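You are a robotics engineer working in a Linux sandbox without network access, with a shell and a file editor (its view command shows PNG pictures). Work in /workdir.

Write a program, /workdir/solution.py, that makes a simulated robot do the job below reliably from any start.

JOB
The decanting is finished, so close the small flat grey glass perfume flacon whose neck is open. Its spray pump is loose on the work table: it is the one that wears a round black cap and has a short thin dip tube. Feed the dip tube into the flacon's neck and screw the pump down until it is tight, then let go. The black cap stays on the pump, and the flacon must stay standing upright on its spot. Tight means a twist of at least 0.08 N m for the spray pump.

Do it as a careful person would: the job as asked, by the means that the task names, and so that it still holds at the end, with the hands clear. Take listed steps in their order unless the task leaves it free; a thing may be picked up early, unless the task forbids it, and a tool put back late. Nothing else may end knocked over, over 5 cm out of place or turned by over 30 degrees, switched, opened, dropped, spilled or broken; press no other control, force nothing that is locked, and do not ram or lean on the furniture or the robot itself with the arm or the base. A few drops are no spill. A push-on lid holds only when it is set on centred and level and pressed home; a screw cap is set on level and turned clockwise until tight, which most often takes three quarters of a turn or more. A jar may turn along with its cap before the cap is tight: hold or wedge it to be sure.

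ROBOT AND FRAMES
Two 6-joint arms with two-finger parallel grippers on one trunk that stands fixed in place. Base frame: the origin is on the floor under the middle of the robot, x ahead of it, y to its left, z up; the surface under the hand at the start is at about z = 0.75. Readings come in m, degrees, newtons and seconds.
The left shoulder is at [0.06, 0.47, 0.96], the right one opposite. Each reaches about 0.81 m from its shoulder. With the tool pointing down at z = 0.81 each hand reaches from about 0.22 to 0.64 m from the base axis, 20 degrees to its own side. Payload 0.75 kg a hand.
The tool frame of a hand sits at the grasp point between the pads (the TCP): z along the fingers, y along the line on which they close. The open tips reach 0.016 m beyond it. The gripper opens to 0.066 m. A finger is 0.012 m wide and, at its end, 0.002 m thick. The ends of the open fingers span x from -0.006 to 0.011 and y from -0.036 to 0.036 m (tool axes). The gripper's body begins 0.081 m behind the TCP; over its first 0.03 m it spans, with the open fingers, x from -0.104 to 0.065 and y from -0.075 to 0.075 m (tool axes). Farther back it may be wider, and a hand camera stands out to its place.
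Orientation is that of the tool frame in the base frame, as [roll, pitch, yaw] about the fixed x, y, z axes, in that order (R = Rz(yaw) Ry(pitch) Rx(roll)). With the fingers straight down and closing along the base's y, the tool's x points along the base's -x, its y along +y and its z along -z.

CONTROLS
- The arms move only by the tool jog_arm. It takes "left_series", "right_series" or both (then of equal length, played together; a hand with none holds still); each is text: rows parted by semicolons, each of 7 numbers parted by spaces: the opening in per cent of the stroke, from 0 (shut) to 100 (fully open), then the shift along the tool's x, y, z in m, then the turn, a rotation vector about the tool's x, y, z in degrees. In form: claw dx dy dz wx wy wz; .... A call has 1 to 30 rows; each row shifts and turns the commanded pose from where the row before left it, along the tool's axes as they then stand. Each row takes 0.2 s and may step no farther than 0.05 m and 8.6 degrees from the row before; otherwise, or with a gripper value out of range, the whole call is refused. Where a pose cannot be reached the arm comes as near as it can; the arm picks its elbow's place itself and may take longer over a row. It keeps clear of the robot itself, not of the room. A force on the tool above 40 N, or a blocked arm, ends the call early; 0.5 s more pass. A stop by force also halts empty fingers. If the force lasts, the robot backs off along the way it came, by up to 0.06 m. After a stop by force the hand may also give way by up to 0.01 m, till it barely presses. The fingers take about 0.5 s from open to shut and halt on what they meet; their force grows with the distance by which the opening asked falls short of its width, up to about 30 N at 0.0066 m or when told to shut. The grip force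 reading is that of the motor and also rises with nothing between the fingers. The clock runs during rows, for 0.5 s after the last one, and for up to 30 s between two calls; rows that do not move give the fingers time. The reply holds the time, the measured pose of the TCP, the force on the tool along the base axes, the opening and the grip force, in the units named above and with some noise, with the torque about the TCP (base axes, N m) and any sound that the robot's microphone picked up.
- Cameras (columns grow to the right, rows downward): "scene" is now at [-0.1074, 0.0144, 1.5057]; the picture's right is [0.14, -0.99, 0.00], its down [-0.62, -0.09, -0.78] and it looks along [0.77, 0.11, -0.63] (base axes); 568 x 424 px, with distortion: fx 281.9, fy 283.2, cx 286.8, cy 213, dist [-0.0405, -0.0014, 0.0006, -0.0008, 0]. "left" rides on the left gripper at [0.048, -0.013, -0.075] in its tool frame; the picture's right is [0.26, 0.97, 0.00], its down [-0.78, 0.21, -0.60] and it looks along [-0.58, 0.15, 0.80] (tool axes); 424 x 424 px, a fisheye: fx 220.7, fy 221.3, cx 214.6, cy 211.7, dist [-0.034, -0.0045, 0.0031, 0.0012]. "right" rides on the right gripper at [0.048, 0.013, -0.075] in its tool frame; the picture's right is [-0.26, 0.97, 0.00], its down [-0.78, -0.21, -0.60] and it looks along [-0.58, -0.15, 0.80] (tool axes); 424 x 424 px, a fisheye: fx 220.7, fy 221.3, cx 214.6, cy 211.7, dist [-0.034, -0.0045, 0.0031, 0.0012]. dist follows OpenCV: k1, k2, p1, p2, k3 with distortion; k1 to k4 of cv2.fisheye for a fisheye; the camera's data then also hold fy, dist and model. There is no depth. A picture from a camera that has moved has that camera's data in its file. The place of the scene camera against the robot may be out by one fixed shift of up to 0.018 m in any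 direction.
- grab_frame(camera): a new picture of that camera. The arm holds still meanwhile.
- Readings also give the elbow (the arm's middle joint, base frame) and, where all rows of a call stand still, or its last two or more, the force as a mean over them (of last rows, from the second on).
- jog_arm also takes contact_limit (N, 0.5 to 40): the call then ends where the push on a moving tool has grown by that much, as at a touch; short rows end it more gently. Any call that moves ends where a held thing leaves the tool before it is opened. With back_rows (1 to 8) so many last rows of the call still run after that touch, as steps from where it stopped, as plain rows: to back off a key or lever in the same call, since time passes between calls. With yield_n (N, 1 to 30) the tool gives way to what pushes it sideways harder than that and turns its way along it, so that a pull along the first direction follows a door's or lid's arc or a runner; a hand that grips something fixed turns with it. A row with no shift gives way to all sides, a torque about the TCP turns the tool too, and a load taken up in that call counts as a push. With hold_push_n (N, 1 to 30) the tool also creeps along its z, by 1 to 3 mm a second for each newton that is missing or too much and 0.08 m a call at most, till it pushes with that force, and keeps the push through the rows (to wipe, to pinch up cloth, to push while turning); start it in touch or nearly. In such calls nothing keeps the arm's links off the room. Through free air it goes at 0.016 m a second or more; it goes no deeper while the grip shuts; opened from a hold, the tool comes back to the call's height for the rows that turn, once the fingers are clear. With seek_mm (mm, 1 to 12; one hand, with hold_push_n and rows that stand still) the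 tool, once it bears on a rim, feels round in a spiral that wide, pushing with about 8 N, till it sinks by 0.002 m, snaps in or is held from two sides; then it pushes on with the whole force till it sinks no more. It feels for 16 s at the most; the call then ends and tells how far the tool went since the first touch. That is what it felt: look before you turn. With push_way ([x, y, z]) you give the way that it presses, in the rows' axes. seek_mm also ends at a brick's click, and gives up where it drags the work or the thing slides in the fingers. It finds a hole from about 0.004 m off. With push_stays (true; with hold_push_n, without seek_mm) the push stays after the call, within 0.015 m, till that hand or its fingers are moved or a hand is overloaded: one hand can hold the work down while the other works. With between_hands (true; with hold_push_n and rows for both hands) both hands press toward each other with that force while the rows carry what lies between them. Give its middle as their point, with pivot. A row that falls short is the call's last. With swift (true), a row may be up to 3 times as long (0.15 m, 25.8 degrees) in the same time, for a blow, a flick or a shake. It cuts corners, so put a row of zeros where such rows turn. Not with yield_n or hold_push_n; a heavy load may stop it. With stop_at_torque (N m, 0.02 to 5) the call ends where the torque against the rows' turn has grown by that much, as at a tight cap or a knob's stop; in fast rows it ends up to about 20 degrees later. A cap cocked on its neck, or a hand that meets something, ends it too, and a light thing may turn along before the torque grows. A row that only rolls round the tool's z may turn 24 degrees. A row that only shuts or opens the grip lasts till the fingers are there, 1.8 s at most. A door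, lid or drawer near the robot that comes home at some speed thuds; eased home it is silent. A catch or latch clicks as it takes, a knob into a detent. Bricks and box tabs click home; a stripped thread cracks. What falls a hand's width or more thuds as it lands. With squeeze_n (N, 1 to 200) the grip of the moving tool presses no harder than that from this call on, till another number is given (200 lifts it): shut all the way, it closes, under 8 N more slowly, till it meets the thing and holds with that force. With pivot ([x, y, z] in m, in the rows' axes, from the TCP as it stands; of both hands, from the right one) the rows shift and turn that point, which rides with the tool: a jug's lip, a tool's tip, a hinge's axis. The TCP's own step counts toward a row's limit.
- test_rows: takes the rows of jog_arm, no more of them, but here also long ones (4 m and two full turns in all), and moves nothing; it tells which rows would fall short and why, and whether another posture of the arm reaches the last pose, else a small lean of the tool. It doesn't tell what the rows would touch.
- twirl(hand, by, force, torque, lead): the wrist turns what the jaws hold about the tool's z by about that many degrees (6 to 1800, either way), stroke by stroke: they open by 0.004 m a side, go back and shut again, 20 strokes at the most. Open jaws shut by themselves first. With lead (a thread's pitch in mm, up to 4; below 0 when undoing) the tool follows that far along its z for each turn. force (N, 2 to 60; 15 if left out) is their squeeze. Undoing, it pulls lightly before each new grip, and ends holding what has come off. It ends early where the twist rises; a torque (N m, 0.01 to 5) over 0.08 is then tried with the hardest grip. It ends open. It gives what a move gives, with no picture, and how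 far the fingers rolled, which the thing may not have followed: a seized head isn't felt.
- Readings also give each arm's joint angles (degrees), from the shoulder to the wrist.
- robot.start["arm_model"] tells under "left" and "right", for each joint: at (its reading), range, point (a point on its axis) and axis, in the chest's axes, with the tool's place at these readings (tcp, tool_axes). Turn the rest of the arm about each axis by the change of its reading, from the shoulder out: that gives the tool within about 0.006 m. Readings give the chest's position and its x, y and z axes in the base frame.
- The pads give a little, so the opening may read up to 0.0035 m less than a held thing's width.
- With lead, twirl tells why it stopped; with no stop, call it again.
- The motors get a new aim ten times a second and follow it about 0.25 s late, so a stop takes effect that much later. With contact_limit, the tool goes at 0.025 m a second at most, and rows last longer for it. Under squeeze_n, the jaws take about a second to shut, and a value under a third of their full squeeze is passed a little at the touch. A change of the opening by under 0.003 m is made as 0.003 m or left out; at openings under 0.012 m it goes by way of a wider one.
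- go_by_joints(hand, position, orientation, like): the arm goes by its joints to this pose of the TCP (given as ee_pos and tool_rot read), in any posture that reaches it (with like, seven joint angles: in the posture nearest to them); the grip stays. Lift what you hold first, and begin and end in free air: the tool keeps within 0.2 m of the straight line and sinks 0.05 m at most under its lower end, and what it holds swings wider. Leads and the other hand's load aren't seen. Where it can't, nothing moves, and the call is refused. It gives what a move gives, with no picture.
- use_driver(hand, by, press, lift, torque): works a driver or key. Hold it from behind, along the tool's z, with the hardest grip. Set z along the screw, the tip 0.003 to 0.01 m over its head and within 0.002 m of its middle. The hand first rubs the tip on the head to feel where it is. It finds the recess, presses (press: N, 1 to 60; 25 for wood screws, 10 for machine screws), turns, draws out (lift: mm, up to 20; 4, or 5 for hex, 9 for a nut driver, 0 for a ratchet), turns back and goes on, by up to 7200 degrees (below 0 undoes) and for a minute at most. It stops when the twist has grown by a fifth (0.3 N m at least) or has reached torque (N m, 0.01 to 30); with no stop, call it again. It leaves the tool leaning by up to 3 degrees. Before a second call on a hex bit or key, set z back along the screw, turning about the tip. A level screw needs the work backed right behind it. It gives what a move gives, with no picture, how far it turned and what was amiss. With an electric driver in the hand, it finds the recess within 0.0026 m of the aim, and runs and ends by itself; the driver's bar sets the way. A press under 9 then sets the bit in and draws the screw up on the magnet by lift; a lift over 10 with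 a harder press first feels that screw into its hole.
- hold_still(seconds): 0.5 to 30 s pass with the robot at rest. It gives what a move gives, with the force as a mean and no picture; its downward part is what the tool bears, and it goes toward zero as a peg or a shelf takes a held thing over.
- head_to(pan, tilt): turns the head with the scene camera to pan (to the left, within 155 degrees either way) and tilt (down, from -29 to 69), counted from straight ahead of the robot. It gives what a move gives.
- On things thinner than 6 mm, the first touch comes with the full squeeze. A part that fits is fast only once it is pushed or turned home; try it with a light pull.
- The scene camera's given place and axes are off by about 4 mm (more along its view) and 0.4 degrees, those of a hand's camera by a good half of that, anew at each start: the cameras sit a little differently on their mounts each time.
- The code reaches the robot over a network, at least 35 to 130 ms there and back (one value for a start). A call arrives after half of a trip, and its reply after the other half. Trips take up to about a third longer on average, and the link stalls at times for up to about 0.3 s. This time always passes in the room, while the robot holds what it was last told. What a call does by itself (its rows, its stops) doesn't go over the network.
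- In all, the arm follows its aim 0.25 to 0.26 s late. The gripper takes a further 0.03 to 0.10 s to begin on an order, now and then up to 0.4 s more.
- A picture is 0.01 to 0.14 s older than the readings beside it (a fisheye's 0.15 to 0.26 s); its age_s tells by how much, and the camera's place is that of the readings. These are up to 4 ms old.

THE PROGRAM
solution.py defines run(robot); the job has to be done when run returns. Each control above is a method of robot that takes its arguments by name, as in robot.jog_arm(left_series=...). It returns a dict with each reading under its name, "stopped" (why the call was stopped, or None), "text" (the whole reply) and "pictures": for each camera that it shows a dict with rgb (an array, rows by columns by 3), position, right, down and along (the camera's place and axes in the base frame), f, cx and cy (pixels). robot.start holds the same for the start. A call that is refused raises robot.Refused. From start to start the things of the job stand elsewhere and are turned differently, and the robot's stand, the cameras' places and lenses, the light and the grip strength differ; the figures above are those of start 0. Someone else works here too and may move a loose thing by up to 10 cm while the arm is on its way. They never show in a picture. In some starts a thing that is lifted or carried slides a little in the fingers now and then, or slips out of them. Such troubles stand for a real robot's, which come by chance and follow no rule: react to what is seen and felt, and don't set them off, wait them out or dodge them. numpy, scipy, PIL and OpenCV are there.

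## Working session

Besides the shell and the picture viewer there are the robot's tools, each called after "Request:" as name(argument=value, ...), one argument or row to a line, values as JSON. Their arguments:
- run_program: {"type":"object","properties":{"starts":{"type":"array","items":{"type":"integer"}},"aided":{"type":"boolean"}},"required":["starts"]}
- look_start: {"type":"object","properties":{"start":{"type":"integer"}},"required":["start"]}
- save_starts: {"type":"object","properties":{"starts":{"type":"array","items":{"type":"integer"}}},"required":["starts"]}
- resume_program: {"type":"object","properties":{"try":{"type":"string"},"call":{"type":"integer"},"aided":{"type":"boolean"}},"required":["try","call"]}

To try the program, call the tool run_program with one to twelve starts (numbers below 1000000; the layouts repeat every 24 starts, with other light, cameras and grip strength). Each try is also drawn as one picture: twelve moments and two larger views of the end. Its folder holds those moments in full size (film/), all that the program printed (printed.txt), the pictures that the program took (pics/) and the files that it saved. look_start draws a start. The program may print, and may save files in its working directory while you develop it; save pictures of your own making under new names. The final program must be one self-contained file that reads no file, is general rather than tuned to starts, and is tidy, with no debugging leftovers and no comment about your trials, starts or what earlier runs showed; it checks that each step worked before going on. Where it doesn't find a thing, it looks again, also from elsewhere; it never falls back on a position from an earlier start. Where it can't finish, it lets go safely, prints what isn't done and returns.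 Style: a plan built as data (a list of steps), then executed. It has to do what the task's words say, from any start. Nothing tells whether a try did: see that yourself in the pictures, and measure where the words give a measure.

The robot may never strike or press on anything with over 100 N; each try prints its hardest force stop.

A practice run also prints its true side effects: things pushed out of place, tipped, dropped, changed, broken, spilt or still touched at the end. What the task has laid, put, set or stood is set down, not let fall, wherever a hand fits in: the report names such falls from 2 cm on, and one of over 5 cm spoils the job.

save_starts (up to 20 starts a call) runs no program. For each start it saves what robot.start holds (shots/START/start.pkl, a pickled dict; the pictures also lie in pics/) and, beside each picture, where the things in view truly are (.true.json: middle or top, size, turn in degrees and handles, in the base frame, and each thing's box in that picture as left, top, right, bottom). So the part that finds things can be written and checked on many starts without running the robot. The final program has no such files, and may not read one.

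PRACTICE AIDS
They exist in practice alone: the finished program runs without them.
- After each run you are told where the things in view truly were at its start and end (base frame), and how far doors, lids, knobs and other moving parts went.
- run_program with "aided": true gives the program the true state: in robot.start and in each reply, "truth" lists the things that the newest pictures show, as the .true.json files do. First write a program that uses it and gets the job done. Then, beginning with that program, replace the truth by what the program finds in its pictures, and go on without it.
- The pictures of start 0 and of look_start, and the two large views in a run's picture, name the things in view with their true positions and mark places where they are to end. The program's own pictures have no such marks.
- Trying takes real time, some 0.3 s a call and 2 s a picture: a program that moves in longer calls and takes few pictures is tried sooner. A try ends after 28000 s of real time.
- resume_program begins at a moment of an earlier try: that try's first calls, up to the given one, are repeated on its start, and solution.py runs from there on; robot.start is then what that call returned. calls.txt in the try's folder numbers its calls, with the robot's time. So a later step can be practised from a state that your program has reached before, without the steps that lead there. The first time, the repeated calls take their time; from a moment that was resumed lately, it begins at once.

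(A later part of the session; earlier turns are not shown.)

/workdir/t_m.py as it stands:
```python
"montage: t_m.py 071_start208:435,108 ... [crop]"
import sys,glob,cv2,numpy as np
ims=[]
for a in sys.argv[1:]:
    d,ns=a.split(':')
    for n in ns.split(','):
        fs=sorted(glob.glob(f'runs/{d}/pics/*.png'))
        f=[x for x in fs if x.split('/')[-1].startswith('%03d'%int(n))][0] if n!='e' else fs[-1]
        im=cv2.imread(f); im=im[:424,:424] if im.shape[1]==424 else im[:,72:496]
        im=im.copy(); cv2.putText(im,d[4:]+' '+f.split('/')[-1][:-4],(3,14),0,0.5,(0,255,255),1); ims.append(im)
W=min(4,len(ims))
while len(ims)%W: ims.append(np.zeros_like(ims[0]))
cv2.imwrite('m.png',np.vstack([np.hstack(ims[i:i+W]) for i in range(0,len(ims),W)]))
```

Request:
run_program(
  starts=[263,264,265,266,268,269,270,271,272,273,274,275],
)

```text
start 263: the program ran to its end; ended at 499 s after 353 calls; force stops 0; side effects: none; picture: runs/084_start263/film.png
truly, at the start (base frame, m): small perfume flacon middle [0.512, 0.004, 0.776], turned -107.0 degrees; toner cap middle [0.601, -0.214, 0.918], turned 178.0 degrees; round flacon cap middle [0.474, 0.07, 0.76], turned -114.0 degrees; test tube middle [0.596, 0.117, 0.832], turned 90.0 degrees; flacon cap middle [0.579, -0.129, 0.764], turned 93.0 degrees; test tube middle [0.598, 0.142, 0.832], turned 90.0 degrees; toner bottle middle [0.601, -0.214, 0.835], turned 178.0 degrees; test tube middle [0.6, 0.167, 0.832], turned 90.0 degrees; flacon cap middle [0.583, -0.021, 0.764], turned 84.0 degrees; test tube middle [0.602, 0.192, 0.832], turned 90.0 degrees; test tube middle [0.603, 0.217, 0.832], turned 90.0 degrees; sample cap middle [0.633, -0.189, 0.815], turned 90.0 degrees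; dropper cap middle [0.646, 0.05, 0.806], turned 125.0 degrees; green perfume flacon middle [0.631, -0.126, 0.764], turned 93.0 degrees; test tube rack middle [0.613, 0.154, 0.786], turned 86.0 degrees; white-capped sample tube middle [0.633, -0.189, 0.781], turned 90.0 degrees
truly, at the end (base frame, m): small perfume flacon middle [0.512, 0.002, 0.776], turned -103.0 degrees; lettered box lid middle [0.472, -0.454, 0.778], turned 91.0 degrees; large storage basket middle [0.476, 0.532, 0.83], turned 89.0 degrees; flat gift box middle [0.472, -0.454, 0.77], turned 91.0 degrees; toner cap middle [0.601, -0.214, 0.918], turned 178.0 degrees; sample cap middle [0.49, 0.6, 0.818], turned 90.0 degrees; test tube middle [0.603, 0.217, 0.832], turned 90.0 degrees; toner bottle middle [0.601, -0.214, 0.835], turned 178.0 degrees; slim glass vial middle [0.63, 0.396, 0.819], turned 88.0 degrees; slim glass vial middle [0.631, 0.415, 0.819], turned 88.0 degrees; test tube middle [0.602, 0.192, 0.832], turned 90.0 degrees; slim glass vial middle [0.633, 0.433, 0.819], turned 88.0 degrees; test tube middle [0.6, 0.167, 0.832], turned 90.0 degrees; test tube middle [0.598, 0.142, 0.832], turned 90.0 degrees; test tube middle [0.596, 0.117, 0.832], turned 90.0 degrees; sample cap middle [0.633, -0.189, 0.815], turned 90.0 degrees
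truly, parts that move: silver button slides from 0 (shut) to 3 (open) mm: -0 at the start, -0 to -0 on the way, -0 at the end
raise the hands
look at the neck
find the flacon
find the pump
take the pump to move it
lay the pump within reach
take the pump to feed it
hold the pump over the neck
aim the tube at the mouth
feed the tube into the neck
sink the pump onto the neck
leave the pump on the neck
bring the fingers round the cap
start the pump on its thread
screw the pump down
check that the pump is home
tighten the pump
  under 17 N the flacon followed by 18 of 70 degrees
  under 19 N the flacon followed by 11 of 70 degrees
turn the flacon to face as it did
let go
look at the closed flacon
done: the pump is tight on the flacon

start 264: the program ran to its end; ended at 482 s after 358 calls; force stops 0; side effects: none; picture: runs/084_start264/film.png
truly, at the start (base frame, m): small perfume flacon middle [0.462, -0.038, 0.776], turned -108.0 degrees; round flacon cap middle [0.524, -0.03, 0.76], turned -114.0 degrees; toner cap middle [0.651, -0.314, 0.918], turned 178.0 degrees; test tube middle [0.652, 0.092, 0.832], turned 90.0 degrees; test tube middle [0.65, 0.067, 0.832], turned 90.0 degrees; test tube middle [0.653, 0.117, 0.832], turned 90.0 degrees; test tube middle [0.648, 0.042, 0.832], turned 90.0 degrees; test tube middle [0.646, 0.017, 0.832], turned 90.0 degrees; toner bottle middle [0.651, -0.314, 0.835], turned 178.0 degrees; test tube rack middle [0.663, 0.054, 0.786], turned 86.0 degrees; flacon cap middle [0.629, -0.229, 0.764], turned 93.0 degrees; white wiping cloth middle [0.525, 0.37, 0.754], its own corners [[0.588, 0.313, 0.754], [0.571, 0.442, 0.754], [0.462, 0.427, 0.754], [0.48, 0.298, 0.755]], 100% lying open; flacon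 cap middle [0.633, -0.121, 0.764], turned 84.0 degrees; sample cap middle [0.683, -0.289, 0.815], turned 90.0 degrees; large storage basket middle [0.526, 0.432, 0.83], turned 89.0 degrees; dropper cap middle [0.696, -0.051, 0.806], turned 125.0 degrees
truly, at the end (base frame, m): small perfume flacon middle [0.465, -0.047, 0.776], turned -115.0 degrees; large storage basket middle [0.526, 0.432, 0.83], turned 89.0 degrees; toner cap middle [0.651, -0.314, 0.918], turned 178.0 degrees; lettered box lid middle [0.522, -0.554, 0.778], turned 91.0 degrees; flat gift box middle [0.522, -0.554, 0.77], turned 91.0 degrees; toner bottle middle [0.651, -0.314, 0.835], turned 178.0 degrees; round flacon cap middle [0.465, -0.047, 0.809], turned -63.0 degrees
raise the hands
look at the neck
find the flacon
find the pump
take the pump to move it
lay the pump within reach
take the pump to feed it
hold the pump over the neck
aim the tube at the mouth
feed the tube into the neck
sink the pump onto the neck
leave the pump on the neck
bring the fingers round the cap
start the pump on its thread
screw the pump down
check that the pump is home
tighten the pump
  under 17 N the flacon followed by 21 of 117 degrees
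turn the flacon to face as it did
let go
look at the closed flacon
done: the pump is tight on the flacon

start 265: the program ran to its end; ended at 396 s after 286 calls; force stops 0; side effects: none; picture: runs/084_start265/film.png
truly, at the start (base frame, m): small perfume flacon middle [0.37, -0.11, 0.776], turned -68.0 degrees; toner cap middle [0.601, -0.264, 0.918], turned 178.0 degrees; round flacon cap middle [0.474, 0.02, 0.76], turned -114.0 degrees; test tube middle [0.6, 0.117, 0.832], turned 90.0 degrees; test tube middle [0.598, 0.092, 0.832], turned 90.0 degrees; test tube middle [0.602, 0.142, 0.832], turned 90.0 degrees; test tube middle [0.596, 0.067, 0.832], turned 90.0 degrees; test tube middle [0.603, 0.167, 0.832], turned 90.0 degrees; toner bottle middle [0.601, -0.264, 0.835], turned 178.0 degrees; test tube rack middle [0.613, 0.104, 0.786], turned 86.0 degrees; flacon cap middle [0.579, -0.179, 0.764], turned 93.0 degrees; sample cap middle [0.633, -0.239, 0.815], turned 90.0 degrees; dropper cap middle [0.646, -0.001, 0.806], turned 125.0 degrees; white-capped sample tube middle [0.633, -0.239, 0.781], turned 90.0 degrees; dropper cap middle [0.666, 0.034, 0.804], turned 120.0 degrees; flacon cap middle [0.583, -0.071, 0.764], turned 84.0 degrees
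truly, at the end (base frame, m): small perfume flacon middle [0.376, -0.116, 0.776], turned -66.0 degrees; large storage basket middle [0.476, 0.482, 0.83], turned 89.0 degrees; lettered box lid middle [0.472, -0.504, 0.778], turned 91.0 degrees; round flacon cap middle [0.376, -0.116, 0.809], turned -125.0 degrees; toner cap middle [0.601, -0.264, 0.918], turned 178.0 degrees; flat gift box middle [0.472, -0.504, 0.77], turned 91.0 degrees; toner bottle middle [0.601, -0.264, 0.835], turned 178.0 degrees; slim glass vial middle [0.631, 0.364, 0.819], turned 88.0 degrees; slim glass vial middle [0.63, 0.346, 0.819], turned 88.0 degrees; slim glass vial middle [0.633, 0.383, 0.819], turned 88.0 degrees; slim glass vial middle [0.635, 0.402, 0.819], turned 88.0 degrees; slim glass vial middle [0.637, 0.421, 0.819], turned 88.0 degrees; slim glass vial middle [0.636, 0.44, 0.819], turned 88.0 degrees; slim glass vial middle [0.636, 0.458, 0.819], turned 88.0 degrees; test tube middle [0.603, 0.167, 0.832], turned 90.0 degrees; sample cap middle [0.633, -0.239, 0.815], turned 90.0 degrees
truly, parts that move: silver button slides from 0 (shut) to 3 (open) mm: -0 at the start, -0 to -0 on the way, -0 at the end
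raise the hands
look at the neck
find the flacon
find the pump
take the pump to move it
lay the pump within reach
take the pump to feed it
hold the pump over the neck
aim the tube at the mouth
feed the tube into the neck
sink the pump onto the neck
leave the pump on the neck
bring the fingers round the cap
start the pump on its thread
screw the pump down
check that the pump is home
tighten the pump
  under 17 N the flacon followed by 1 of 117 degrees
turn the flacon to face as it did
let go
look at the closed flacon
done: the pump is tight on the flacon

start 266: the program ran to its end; ended at 399 s after 280 calls; force stops 0; side effects: none; picture: runs/084_start266/film.png
truly, at the start (base frame, m): small perfume flacon middle [0.291, -0.074, 0.776], turned -40.0 degrees; toner cap middle [0.601, -0.264, 0.918], turned 178.0 degrees; toner bottle middle [0.601, -0.264, 0.835], turned 178.0 degrees; flacon cap middle [0.579, -0.179, 0.764], turned 93.0 degrees; round flacon cap middle [0.474, 0.02, 0.76], turned -114.0 degrees; sample cap middle [0.633, -0.239, 0.815], turned 90.0 degrees; flacon cap middle [0.583, -0.071, 0.764], turned 84.0 degrees; test tube middle [0.598, 0.092, 0.832], turned 90.0 degrees; test tube middle [0.6, 0.117, 0.832], turned 90.0 degrees; test tube middle [0.596, 0.067, 0.832], turned 90.0 degrees; white-capped sample tube middle [0.633, -0.239, 0.781], turned 90.0 degrees; test tube middle [0.602, 0.142, 0.832], turned 90.0 degrees; green perfume flacon middle [0.631, -0.176, 0.764], turned 93.0 degrees; test tube middle [0.603, 0.167, 0.832], turned 90.0 degrees; dropper cap middle [0.646, -0.001, 0.806], turned 125.0 degrees; black perfume flacon middle [0.636, -0.077, 0.764], turned 84.0 degrees
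truly, at the end (base frame, m): small perfume flacon middle [0.288, -0.071, 0.776], turned -38.0 degrees; large storage basket middle [0.476, 0.482, 0.83], turned 89.0 degrees; lettered box lid middle [0.472, -0.504, 0.778], turned 91.0 degrees; toner cap middle [0.601, -0.264, 0.918], turned 178.0 degrees; flat gift box middle [0.472, -0.504, 0.77], turned 91.0 degrees; round flacon cap middle [0.288, -0.071, 0.809], turned 39.0 degrees; toner bottle middle [0.601, -0.264, 0.835], turned 178.0 degrees; slim glass vial middle [0.631, 0.364, 0.819], turned 88.0 degrees; slim glass vial middle [0.63, 0.346, 0.819], turned 88.0 degrees; test tube middle [0.603, 0.167, 0.832], turned 90.0 degrees; flacon cap middle [0.579, -0.179, 0.764], turned 93.0 degrees; test tube middle [0.602, 0.142, 0.832], turned 90.0 degrees
raise the hands
look at the neck
find the flacon
find the pump
take the pump to move it
lay the pump within reach
take the pump to feed it
hold the pump over the neck
aim the tube at the mouth
feed the tube into the neck
sink the pump onto the neck
leave the pump on the neck
bring the fingers round the cap
start the pump on its thread
screw the pump down
check that the pump is home
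tighten the pump
  under 17 N the flacon followed by 3 of 117 degrees
turn the flacon to face as it did
let go
look at the closed flacon
done: the pump is tight on the flacon

start 268: the program ran to its end; ended at 407 s after 287 calls; force stops 0; side effects: none; picture: runs/084_start268/film.png
truly, at the start (base frame, m): small perfume flacon middle [0.444, 0.059, 0.776], turned 131.0 degrees; large storage basket middle [0.526, 0.532, 0.83], turned 89.0 degrees; white wiping cloth middle [0.525, 0.47, 0.754], its own corners [[0.588, 0.413, 0.754], [0.571, 0.542, 0.754], [0.462, 0.527, 0.754], [0.48, 0.398, 0.755]], 100% lying open; test tube middle [0.653, 0.217, 0.832], turned 90.0 degrees; test tube middle [0.652, 0.192, 0.832], turned 90.0 degrees; test tube middle [0.65, 0.167, 0.832], turned 90.0 degrees; test tube middle [0.648, 0.142, 0.832], turned 90.0 degrees; square sample cap middle [0.681, 0.19, 0.842], turned 86.0 degrees; slim glass vial middle [0.68, 0.396, 0.819], turned 88.0 degrees; test tube middle [0.646, 0.117, 0.832], turned 90.0 degrees; round flacon cap middle [0.524, 0.07, 0.76], turned -114.0 degrees; slim glass vial middle [0.681, 0.414, 0.819], turned 88.0 degrees; sample cap middle [0.565, 0.575, 0.818], turned 90.0 degrees; sample cap middle [0.54, 0.6, 0.818], turned 90.0 degrees; test tube rack middle [0.663, 0.154, 0.786], turned 86.0 degrees; short glass vial middle [0.759, 0.404, 0.837], turned 120.0 degrees
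truly, at the end (base frame, m): small perfume flacon middle [0.449, 0.059, 0.776], turned 135.0 degrees; lettered box lid middle [0.522, -0.454, 0.778], turned 91.0 degrees; large storage basket middle [0.526, 0.532, 0.83], turned 89.0 degrees; flat gift box middle [0.522, -0.454, 0.77], turned 91.0 degrees; white wiping cloth middle [0.525, 0.47, 0.754], its own corners [[0.588, 0.413, 0.754], [0.571, 0.542, 0.754], [0.462, 0.527, 0.754], [0.48, 0.398, 0.755]], 100% lying open; round flacon cap middle [0.449, 0.059, 0.809], turned -84.0 degrees; toner cap middle [0.651, -0.214, 0.918], turned 178.0 degrees; test tube middle [0.653, 0.217, 0.832], turned 90.0 degrees; toner bottle middle [0.651, -0.214, 0.835], turned 178.0 degrees
raise the hands
look at the neck
find the flacon
find the pump
take the pump to move it
lay the pump within reach
take the pump to feed it
hold the pump over the neck
aim the tube at the mouth
feed the tube into the neck
sink the pump onto the neck
leave the pump on the neck
bring the fingers round the cap
start the pump on its thread
screw the pump down
check that the pump is home
tighten the pump
  under 17 N the flacon followed by 15 of 117 degrees
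turn the flacon to face as it did
let go
look at the closed flacon
done: the pump is tight on the flacon

start 269: the program ran to its end; ended at 376 s after 270 calls; force stops 0; side effects: none; picture: runs/084_start269/film.png
truly, at the start (base frame, m): small perfume flacon middle [0.419, -0.123, 0.776], turned -173.0 degrees; round flacon cap middle [0.524, -0.03, 0.76], turned -114.0 degrees; toner cap middle [0.651, -0.314, 0.918], turned 178.0 degrees; test tube middle [0.646, 0.017, 0.832], turned 90.0 degrees; test tube middle [0.648, 0.042, 0.832], turned 90.0 degrees; test tube middle [0.65, 0.067, 0.832], turned 90.0 degrees; test tube middle [0.652, 0.092, 0.832], turned 90.0 degrees; test tube middle [0.653, 0.117, 0.832], turned 90.0 degrees; toner bottle middle [0.651, -0.314, 0.835], turned 178.0 degrees; flacon cap middle [0.629, -0.229, 0.764], turned 93.0 degrees; flacon cap middle [0.633, -0.121, 0.764], turned 84.0 degrees
truly, at the end (base frame, m): small perfume flacon middle [0.421, -0.119, 0.776], turned -173.0 degrees; large storage basket middle [0.526, 0.432, 0.83], turned 89.0 degrees; round flacon cap middle [0.421, -0.119, 0.809], turned 154.0 degrees; toner cap middle [0.651, -0.314, 0.918], turned 178.0 degrees; lettered box lid middle [0.522, -0.554, 0.778], turned 91.0 degrees; flat gift box middle [0.522, -0.554, 0.77], turned 91.0 degrees; toner bottle middle [0.651, -0.314, 0.835], turned 178.0 degrees
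truly, parts that move: silver button slides from 0 (shut) to 3 (open) mm: -0 at the start, -0 to -0 on the way, -0 at the end
raise the hands
look at the neck
find the flacon
find the pump
take the pump to move it
lay the pump within reach
take the pump to feed it
hold the pump over the neck
aim the tube at the mouth
feed the tube into the neck
sink the pump onto the neck
leave the pump on the neck
bring the fingers round the cap
start the pump on its thread
screw the pump down
check that the pump is home
tighten the pump
  under 17 N the flacon followed by 8 of 117 degrees
turn the flacon to face as it did
let go
look at the closed flacon
done: the pump is tight on the flacon

start 270: the program ran to its end; ended at 476 s after 342 calls; force stops 0; side effects: none; picture: runs/084_start270/film.png
truly, at the start (base frame, m): small perfume flacon middle [0.457, 0.043, 0.776], turned -78.0 degrees; round flacon cap middle [0.495, 0.095, 0.76], turned 66.0 degrees; test tube middle [0.598, 0.142, 0.832], turned 90.0 degrees; test tube middle [0.596, 0.117, 0.832], turned 90.0 degrees; test tube middle [0.6, 0.167, 0.832], turned 90.0 degrees; test tube middle [0.602, 0.192, 0.832], turned 90.0 degrees; toner cap middle [0.601, -0.214, 0.918], turned 178.0 degrees; test tube middle [0.603, 0.217, 0.832], turned 90.0 degrees; test tube rack middle [0.613, 0.154, 0.786], turned 86.0 degrees; flacon cap middle [0.579, -0.129, 0.764], turned 93.0 degrees; flacon cap middle [0.583, -0.021, 0.764], turned 84.0 degrees; toner bottle middle [0.601, -0.214, 0.835], turned 178.0 degrees; dropper cap middle [0.646, 0.049, 0.806], turned 125.0 degrees; dropper cap middle [0.666, 0.084, 0.804], turned 120.0 degrees; sample cap middle [0.633, -0.189, 0.815],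 turned 90.0 degrees; dropper bottle middle [0.646, 0.049, 0.785], turned 125.0 degrees
truly, at the end (base frame, m): small perfume flacon middle [0.462, 0.042, 0.776], turned -73.0 degrees; lettered box lid middle [0.472, -0.454, 0.778], turned 91.0 degrees; large storage basket middle [0.476, 0.532, 0.83], turned 89.0 degrees; flat gift box middle [0.472, -0.454, 0.77], turned 91.0 degrees; toner cap middle [0.601, -0.214, 0.918], turned 178.0 degrees; test tube middle [0.603, 0.217, 0.832], turned 90.0 degrees; slim glass vial middle [0.63, 0.396, 0.819], turned 88.0 degrees; toner bottle middle [0.601, -0.214, 0.835], turned 178.0 degrees; test tube middle [0.602, 0.192, 0.832], turned 90.0 degrees; slim glass vial middle [0.631, 0.414, 0.819], turned 88.0 degrees; slim glass vial middle [0.633, 0.433, 0.819], turned 88.0 degrees; test tube middle [0.6, 0.167, 0.832], turned 90.0 degrees; slim glass vial middle [0.635, 0.452, 0.819], turned 88.0 degrees; slim glass vial middle [0.637, 0.471, 0.819], turned 88.0 degrees; round flacon cap middle [0.462, 0.042, 0.809], turned 127.0 degrees; slim glass vial middle [0.636, 0.49, 0.819], turned 88.0 degrees
raise the hands
look at the neck
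find the flacon
find the pump
slide the pump clear of the flacon
take the pump to move it
lay the pump within reach
take the pump to feed it
hold the pump over the neck
aim the tube at the mouth
feed the tube into the neck
sink the pump onto the neck
leave the pump on the neck
bring the fingers round the cap
start the pump on its thread
screw the pump down
check that the pump is home
tighten the pump
  under 17 N the flacon followed by 20 of 117 degrees
turn the flacon to face as it did
let go
look at the closed flacon
done: the pump is tight on the flacon

start 271: the program ran to its end; ended at 489 s after 362 calls; force stops 0; side effects: none; picture: runs/084_start271/film.png
truly, at the start (base frame, m): small perfume flacon middle [0.559, -0.114, 0.776], turned -80.0 degrees; toner cap middle [0.651, -0.264, 0.918], turned 178.0 degrees; round flacon cap middle [0.524, 0.02, 0.76], turned -114.0 degrees; flacon cap middle [0.629, -0.179, 0.764], turned 93.0 degrees; test tube middle [0.65, 0.117, 0.832], turned 90.0 degrees; toner bottle middle [0.651, -0.264, 0.835], turned 178.0 degrees; test tube middle [0.652, 0.142, 0.832], turned 90.0 degrees; test tube middle [0.648, 0.092, 0.832], turned 90.0 degrees; test tube middle [0.653, 0.167, 0.832], turned 90.0 degrees; test tube middle [0.646, 0.067, 0.832], turned 90.0 degrees; flacon cap middle [0.633, -0.071, 0.764], turned 84.0 degrees; sample cap middle [0.683, -0.239, 0.815], turned 90.0 degrees; sample cap middle [0.692, -0.261, 0.814], turned 90.0 degrees; test tube rack middle [0.663, 0.104, 0.786], turned 86.0 degrees; white-capped sample tube middle [0.683, -0.239, 0.781], turned 90.0 degrees; green perfume flacon middle [0.681, -0.176, 0.764], turned 93.0 degrees
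truly, at the end (base frame, m): small perfume flacon middle [0.557, -0.109, 0.776], turned -77.0 degrees; large storage basket middle [0.526, 0.482, 0.83], turned 89.0 degrees; lettered box lid middle [0.522, -0.504, 0.778], turned 91.0 degrees; flat gift box middle [0.522, -0.504, 0.77], turned 91.0 degrees; toner cap middle [0.651, -0.264, 0.918], turned 178.0 degrees; toner bottle middle [0.651, -0.264, 0.835], turned 178.0 degrees; round flacon cap middle [0.557, -0.109, 0.809], turned -157.0 degrees
truly, parts that move: silver button slides from 0 (shut) to 3 (open) mm: -0 at the start, -0 to -0 on the way, -0 at the end
raise the hands
look at the neck
find the flacon
find the pump
take the pump to move it
lay the pump within reach
take the pump to feed it
hold the pump over the neck
aim the tube at the mouth
feed the tube into the neck
sink the pump onto the neck
leave the pump on the neck
bring the fingers round the cap
start the pump on its thread
screw the pump down
check that the pump is home
tighten the pump
  under 17 N the flacon followed by 25 of 90 degrees
  under 19 N the flacon followed by 23 of 90 degrees
  under 21 N the flacon followed by 16 of 90 degrees
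turn the flacon to face as it did
let go
look at the closed flacon
done: the pump is tight on the flacon

start 272: the program ran to its end; ended at 400 s after 281 calls; force stops 0; side effects: none; picture: runs/084_start272/film.png
truly, at the start (base frame, m): small perfume flacon middle [0.387, -0.036, 0.776], turned -102.0 degrees; test tube middle [0.6, 0.117, 0.832], turned 90.0 degrees; test tube middle [0.602, 0.142, 0.832], turned 90.0 degrees; test tube middle [0.598, 0.092, 0.832], turned 90.0 degrees; spray pump middle [0.451, 0.03, 0.76], turned -114.0 degrees; test tube middle [0.603, 0.167, 0.832], turned 90.0 degrees; test tube middle [0.596, 0.067, 0.832], turned 90.0 degrees; round flacon cap middle [0.474, 0.02, 0.76], turned -114.0 degrees; test tube rack middle [0.613, 0.104, 0.786], turned 86.0 degrees; toner cap middle [0.601, -0.264, 0.918], turned 178.0 degrees; dropper cap middle [0.646, -0.001, 0.806], turned 125.0 degrees; dropper cap middle [0.666, 0.034, 0.804], turned 120.0 degrees; dropper bottle middle [0.646, -0.001, 0.785], turned 125.0 degrees; flacon cap middle [0.583, -0.071, 0.764], turned 84.0 degrees; dropper bottle middle [0.666, 0.034, 0.783], turned 120.0 degrees; slim glass vial middle [0.63, 0.346, 0.819], turned 88.0 degrees
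truly, at the end (base frame, m): small perfume flacon middle [0.393, -0.037, 0.776], turned -102.0 degrees; large storage basket middle [0.476, 0.482, 0.83], turned 89.0 degrees; lettered box lid middle [0.472, -0.504, 0.778], turned 91.0 degrees; toner cap middle [0.601, -0.264, 0.918], turned 178.0 degrees; flat gift box middle [0.472, -0.504, 0.77], turned 91.0 degrees; toner bottle middle [0.601, -0.264, 0.835], turned 178.0 degrees; round flacon cap middle [0.393, -0.037, 0.809], turned -100.0 degrees; slim glass vial middle [0.631, 0.364, 0.819], turned 88.0 degrees; slim glass vial middle [0.63, 0.346, 0.819], turned 88.0 degrees; test tube middle [0.603, 0.167, 0.832], turned 90.0 degrees; sample cap middle [0.633, -0.239, 0.815], turned 90.0 degrees; test tube middle [0.602, 0.142, 0.832], turned 90.0 degrees; flacon cap middle [0.579, -0.179, 0.764], turned 93.0 degrees
raise the hands
look at the neck
find the flacon
find the pump
take the pump to move it
lay the pump within reach
take the pump to feed it
hold the pump over the neck
aim the tube at the mouth
feed the tube into the neck
sink the pump onto the neck
leave the pump on the neck
bring the fingers round the cap
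start the pump on its thread
screw the pump down
check that the pump is home
tighten the pump
  under 17 N the flacon followed by 5 of 117 degrees
turn the flacon to face as it did
let go
look at the closed flacon
done: the pump is tight on the flacon

start 273: the program ran to its end; ended at 394 s after 283 calls; force stops 0; side effects: none; picture: runs/084_start273/film.png
truly, at the start (base frame, m): small perfume flacon middle [0.336, -0.07, 0.776], turned -104.0 degrees; round flacon cap middle [0.474, 0.02, 0.76], turned -114.0 degrees; toner cap middle [0.601, -0.264, 0.918], turned 178.0 degrees; test tube middle [0.598, 0.092, 0.832], turned 90.0 degrees; test tube middle [0.6, 0.117, 0.832], turned 90.0 degrees; test tube middle [0.596, 0.067, 0.832], turned 90.0 degrees; test tube middle [0.602, 0.142, 0.832], turned 90.0 degrees; test tube middle [0.603, 0.167, 0.832], turned 90.0 degrees; test tube rack middle [0.613, 0.104, 0.786], turned 86.0 degrees; toner bottle middle [0.601, -0.264, 0.835], turned 178.0 degrees; flacon cap middle [0.579, -0.179, 0.764], turned 93.0 degrees; dropper cap middle [0.647, 0.0, 0.806], turned 125.0 degrees; sample cap middle [0.633, -0.239, 0.815], turned 90.0 degrees; dropper cap middle [0.666, 0.035, 0.804], turned 120.0 degrees; flacon cap middle [0.583, -0.071, 0.764], turned 84.0 degrees; dropper bottle middle [0.647, 0.0, 0.785], turned 125.0 degrees
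truly, at the end (base frame, m): small perfume flacon middle [0.344, -0.071, 0.776], turned -101.0 degrees; large storage basket middle [0.476, 0.482, 0.83], turned 89.0 degrees; lettered box lid middle [0.472, -0.504, 0.778], turned 91.0 degrees; toner cap middle [0.601, -0.264, 0.918], turned 178.0 degrees; flat gift box middle [0.472, -0.504, 0.77], turned 91.0 degrees; round flacon cap middle [0.344, -0.071, 0.809], turned 17.0 degrees; toner bottle middle [0.601, -0.264, 0.835], turned 178.0 degrees; slim glass vial middle [0.631, 0.365, 0.819], turned 88.0 degrees; slim glass vial middle [0.63, 0.346, 0.819], turned 88.0 degrees; slim glass vial middle [0.633, 0.383, 0.819], turned 88.0 degrees; slim glass vial middle [0.635, 0.402, 0.819], turned 88.0 degrees; slim glass vial middle [0.637, 0.421, 0.819], turned 88.0 degrees; slim glass vial middle [0.636, 0.44, 0.819], turned 88.0 degrees; test tube middle [0.603, 0.167, 0.832], turned 90.0 degrees; flacon cap middle [0.579, -0.179, 0.764], turned 93.0 degrees; test tube middle [0.602, 0.142, 0.832], turned 90.0 degrees
raise the hands
look at the neck
find the flacon
find the pump
take the pump to move it
lay the pump within reach
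take the pump to feed it
hold the pump over the neck
aim the tube at the mouth
feed the tube into the neck
sink the pump onto the neck
leave the pump on the neck
bring the fingers round the cap
start the pump on its thread
screw the pump down
check that the pump is home
tighten the pump
  under 17 N the flacon followed by 5 of 117 degrees
turn the flacon to face as it did
let go
look at the closed flacon
done: the pump is tight on the flacon

start 274: the program ran to its end; ended at 417 s after 304 calls; force stops 0; side effects: none; picture: runs/084_start274/film.png
truly, at the start (base frame, m): small perfume flacon middle [0.441, -0.063, 0.776], turned -121.0 degrees; toner cap middle [0.601, -0.264, 0.918], turned 178.0 degrees; toner bottle middle [0.601, -0.264, 0.835], turned 178.0 degrees; flacon cap middle [0.579, -0.179, 0.764], turned 93.0 degrees; sample cap middle [0.633, -0.239, 0.815], turned 90.0 degrees; sample cap middle [0.642, -0.261, 0.814], turned 90.0 degrees; round flacon cap middle [0.474, 0.02, 0.76], turned -114.0 degrees; flacon cap middle [0.583, -0.071, 0.764], turned 84.0 degrees; test tube middle [0.602, 0.142, 0.832], turned 90.0 degrees; test tube middle [0.6, 0.117, 0.832], turned 90.0 degrees; test tube middle [0.603, 0.167, 0.832], turned 90.0 degrees; test tube middle [0.598, 0.092, 0.832], turned 90.0 degrees; wide sample cap middle [0.658, -0.26, 0.813], turned 90.0 degrees; white-capped sample tube middle [0.633, -0.239, 0.781], turned 90.0 degrees; test tube middle [0.596, 0.067, 0.832], turned 90.0 degrees; green perfume flacon middle [0.631, -0.176, 0.764], turned 93.0 degrees
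truly, at the end (base frame, m): small perfume flacon middle [0.442, -0.068, 0.776], turned -121.0 degrees; large storage basket middle [0.476, 0.482, 0.83], turned 89.0 degrees; lettered box lid middle [0.472, -0.504, 0.778], turned 91.0 degrees; toner cap middle [0.601, -0.264, 0.918], turned 178.0 degrees; flat gift box middle [0.472, -0.504, 0.77], turned 91.0 degrees; toner bottle middle [0.601, -0.264, 0.835], turned 178.0 degrees; round flacon cap middle [0.442, -0.068, 0.809], turned -140.0 degrees; slim glass vial middle [0.63, 0.346, 0.819], turned 88.0 degrees; slim glass vial middle [0.631, 0.365, 0.819], turned 88.0 degrees; sample cap middle [0.633, -0.239, 0.815], turned 90.0 degrees; test tube middle [0.603, 0.167, 0.832], turned 90.0 degrees; flacon cap middle [0.579, -0.179, 0.764], turned 93.0 degrees; test tube middle [0.602, 0.142, 0.832], turned 90.0 degrees; white-capped sample tube middle [0.633, -0.239, 0.781], turned 90.0 degrees; yellow-capped sample tube middle [0.642, -0.261, 0.781], turned 90.0 degrees; test tube middle [0.6, 0.117, 0.832], turned 90.0 degrees
truly, parts that move: silver button slides from 0 (shut) to 3 (open) mm: -0 at the start, -0 to -0 on the way, -0 at the end
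raise the hands
look at the neck
find the flacon
find the pump
take the pump to move it
lay the pump within reach
take the pump to feed it
hold the pump over the neck
aim the tube at the mouth
feed the tube into the neck
sink the pump onto the neck
leave the pump on the neck
bring the fingers round the cap
start the pump on its thread
screw the pump down
check that the pump is home
tighten the pump
  under 17 N the flacon followed by 9 of 117 degrees
turn the flacon to face as it did
let go
look at the closed flacon
done: the pump is tight on the flacon

start 275: the program ran to its end; ended at 420 s after 292 calls; force stops 0; side effects: none; picture: runs/084_start275/film.png
truly, at the start (base frame, m): small perfume flacon middle [0.309, -0.068, 0.776], turned -147.0 degrees; toner cap middle [0.601, -0.314, 0.918], turned 178.0 degrees; toner bottle middle [0.601, -0.314, 0.835], turned 178.0 degrees; round flacon cap middle [0.474, -0.03, 0.76], turned -114.0 degrees; test tube middle [0.602, 0.092, 0.832], turned 90.0 degrees; test tube middle [0.603, 0.117, 0.832], turned 90.0 degrees; test tube middle [0.6, 0.067, 0.832], turned 90.0 degrees; flacon cap middle [0.579, -0.229, 0.764], turned 93.0 degrees; test tube middle [0.598, 0.042, 0.832], turned 90.0 degrees; test tube middle [0.596, 0.017, 0.832], turned 90.0 degrees; sample cap middle [0.633, -0.289, 0.815], turned 90.0 degrees; flacon cap middle [0.583, -0.121, 0.764], turned 84.0 degrees; white-capped sample tube middle [0.633, -0.289, 0.781], turned 90.0 degrees; test tube rack middle [0.613, 0.054, 0.786], turned 86.0 degrees; green perfume flacon middle [0.631, -0.226, 0.764], turned 93.0 degrees; white wiping cloth middle [0.475, 0.37, 0.754], its own corners [[0.538, 0.313,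 0.754], [0.521, 0.442, 0.754], [0.412, 0.427, 0.754], [0.43, 0.298, 0.755]], 100% lying open
truly, at the end (base frame, m): small perfume flacon middle [0.312, -0.07, 0.776], turned -151.0 degrees; large storage basket middle [0.476, 0.432, 0.83], turned 89.0 degrees; sample cap middle [0.49, 0.5, 0.818], turned 90.0 degrees; sample cap middle [0.515, 0.475, 0.818], turned 90.0 degrees; toner cap middle [0.601, -0.314, 0.918], turned 178.0 degrees; lettered box lid middle [0.472, -0.554, 0.778], turned 91.0 degrees; round flacon cap middle [0.312, -0.07, 0.809], turned 53.0 degrees; toner bottle middle [0.601, -0.314, 0.835], turned 178.0 degrees; flat gift box middle [0.472, -0.554, 0.77], turned 91.0 degrees; slim glass vial middle [0.631, 0.314, 0.819], turned 88.0 degrees; sample cap middle [0.633, -0.289, 0.815], turned 90.0 degrees; slim glass vial middle [0.63, 0.296, 0.819], turned 88.0 degrees; flacon cap middle [0.579, -0.229, 0.764], turned 93.0 degrees; sample cap middle [0.642, -0.311, 0.814], turned 90.0 degrees; wide sample cap middle [0.658, -0.31, 0.813], turned 90.0 degrees; white-capped sample tube middle [0.633, -0.289, 0.781], turned 90.0 degrees
raise the hands
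look at the neck
find the flacon
find the pump
take the pump to move it
lay the pump within reach
take the pump to feed it
hold the pump over the neck
aim the tube at the mouth
feed the tube into the neck
sink the pump onto the neck
leave the pump on the neck
bring the fingers round the cap
start the pump on its thread
screw the pump down
check that the pump is home
tighten the pump
  under 17 N the flacon followed by 1 of 117 degrees
turn the flacon to face as it did
let go
look at the closed flacon
done: the pump is tight on the flacon
```

```bash
cd /workdir && export OMP_NUM_THREADS=1 && python t_m.py $(for s in 263 264 265 266 268 269 270 271 272 273 274 275; do echo -n "084_start$s:e "; done) && python -c "
import cv2
im=cv2.imread('m.png'); cv2.imwrite('m.png',cv2.resize(im,None,fx=0.8,fy=0.8,interpolation=cv2.INTER_AREA))"
```

```text
(no output)
```

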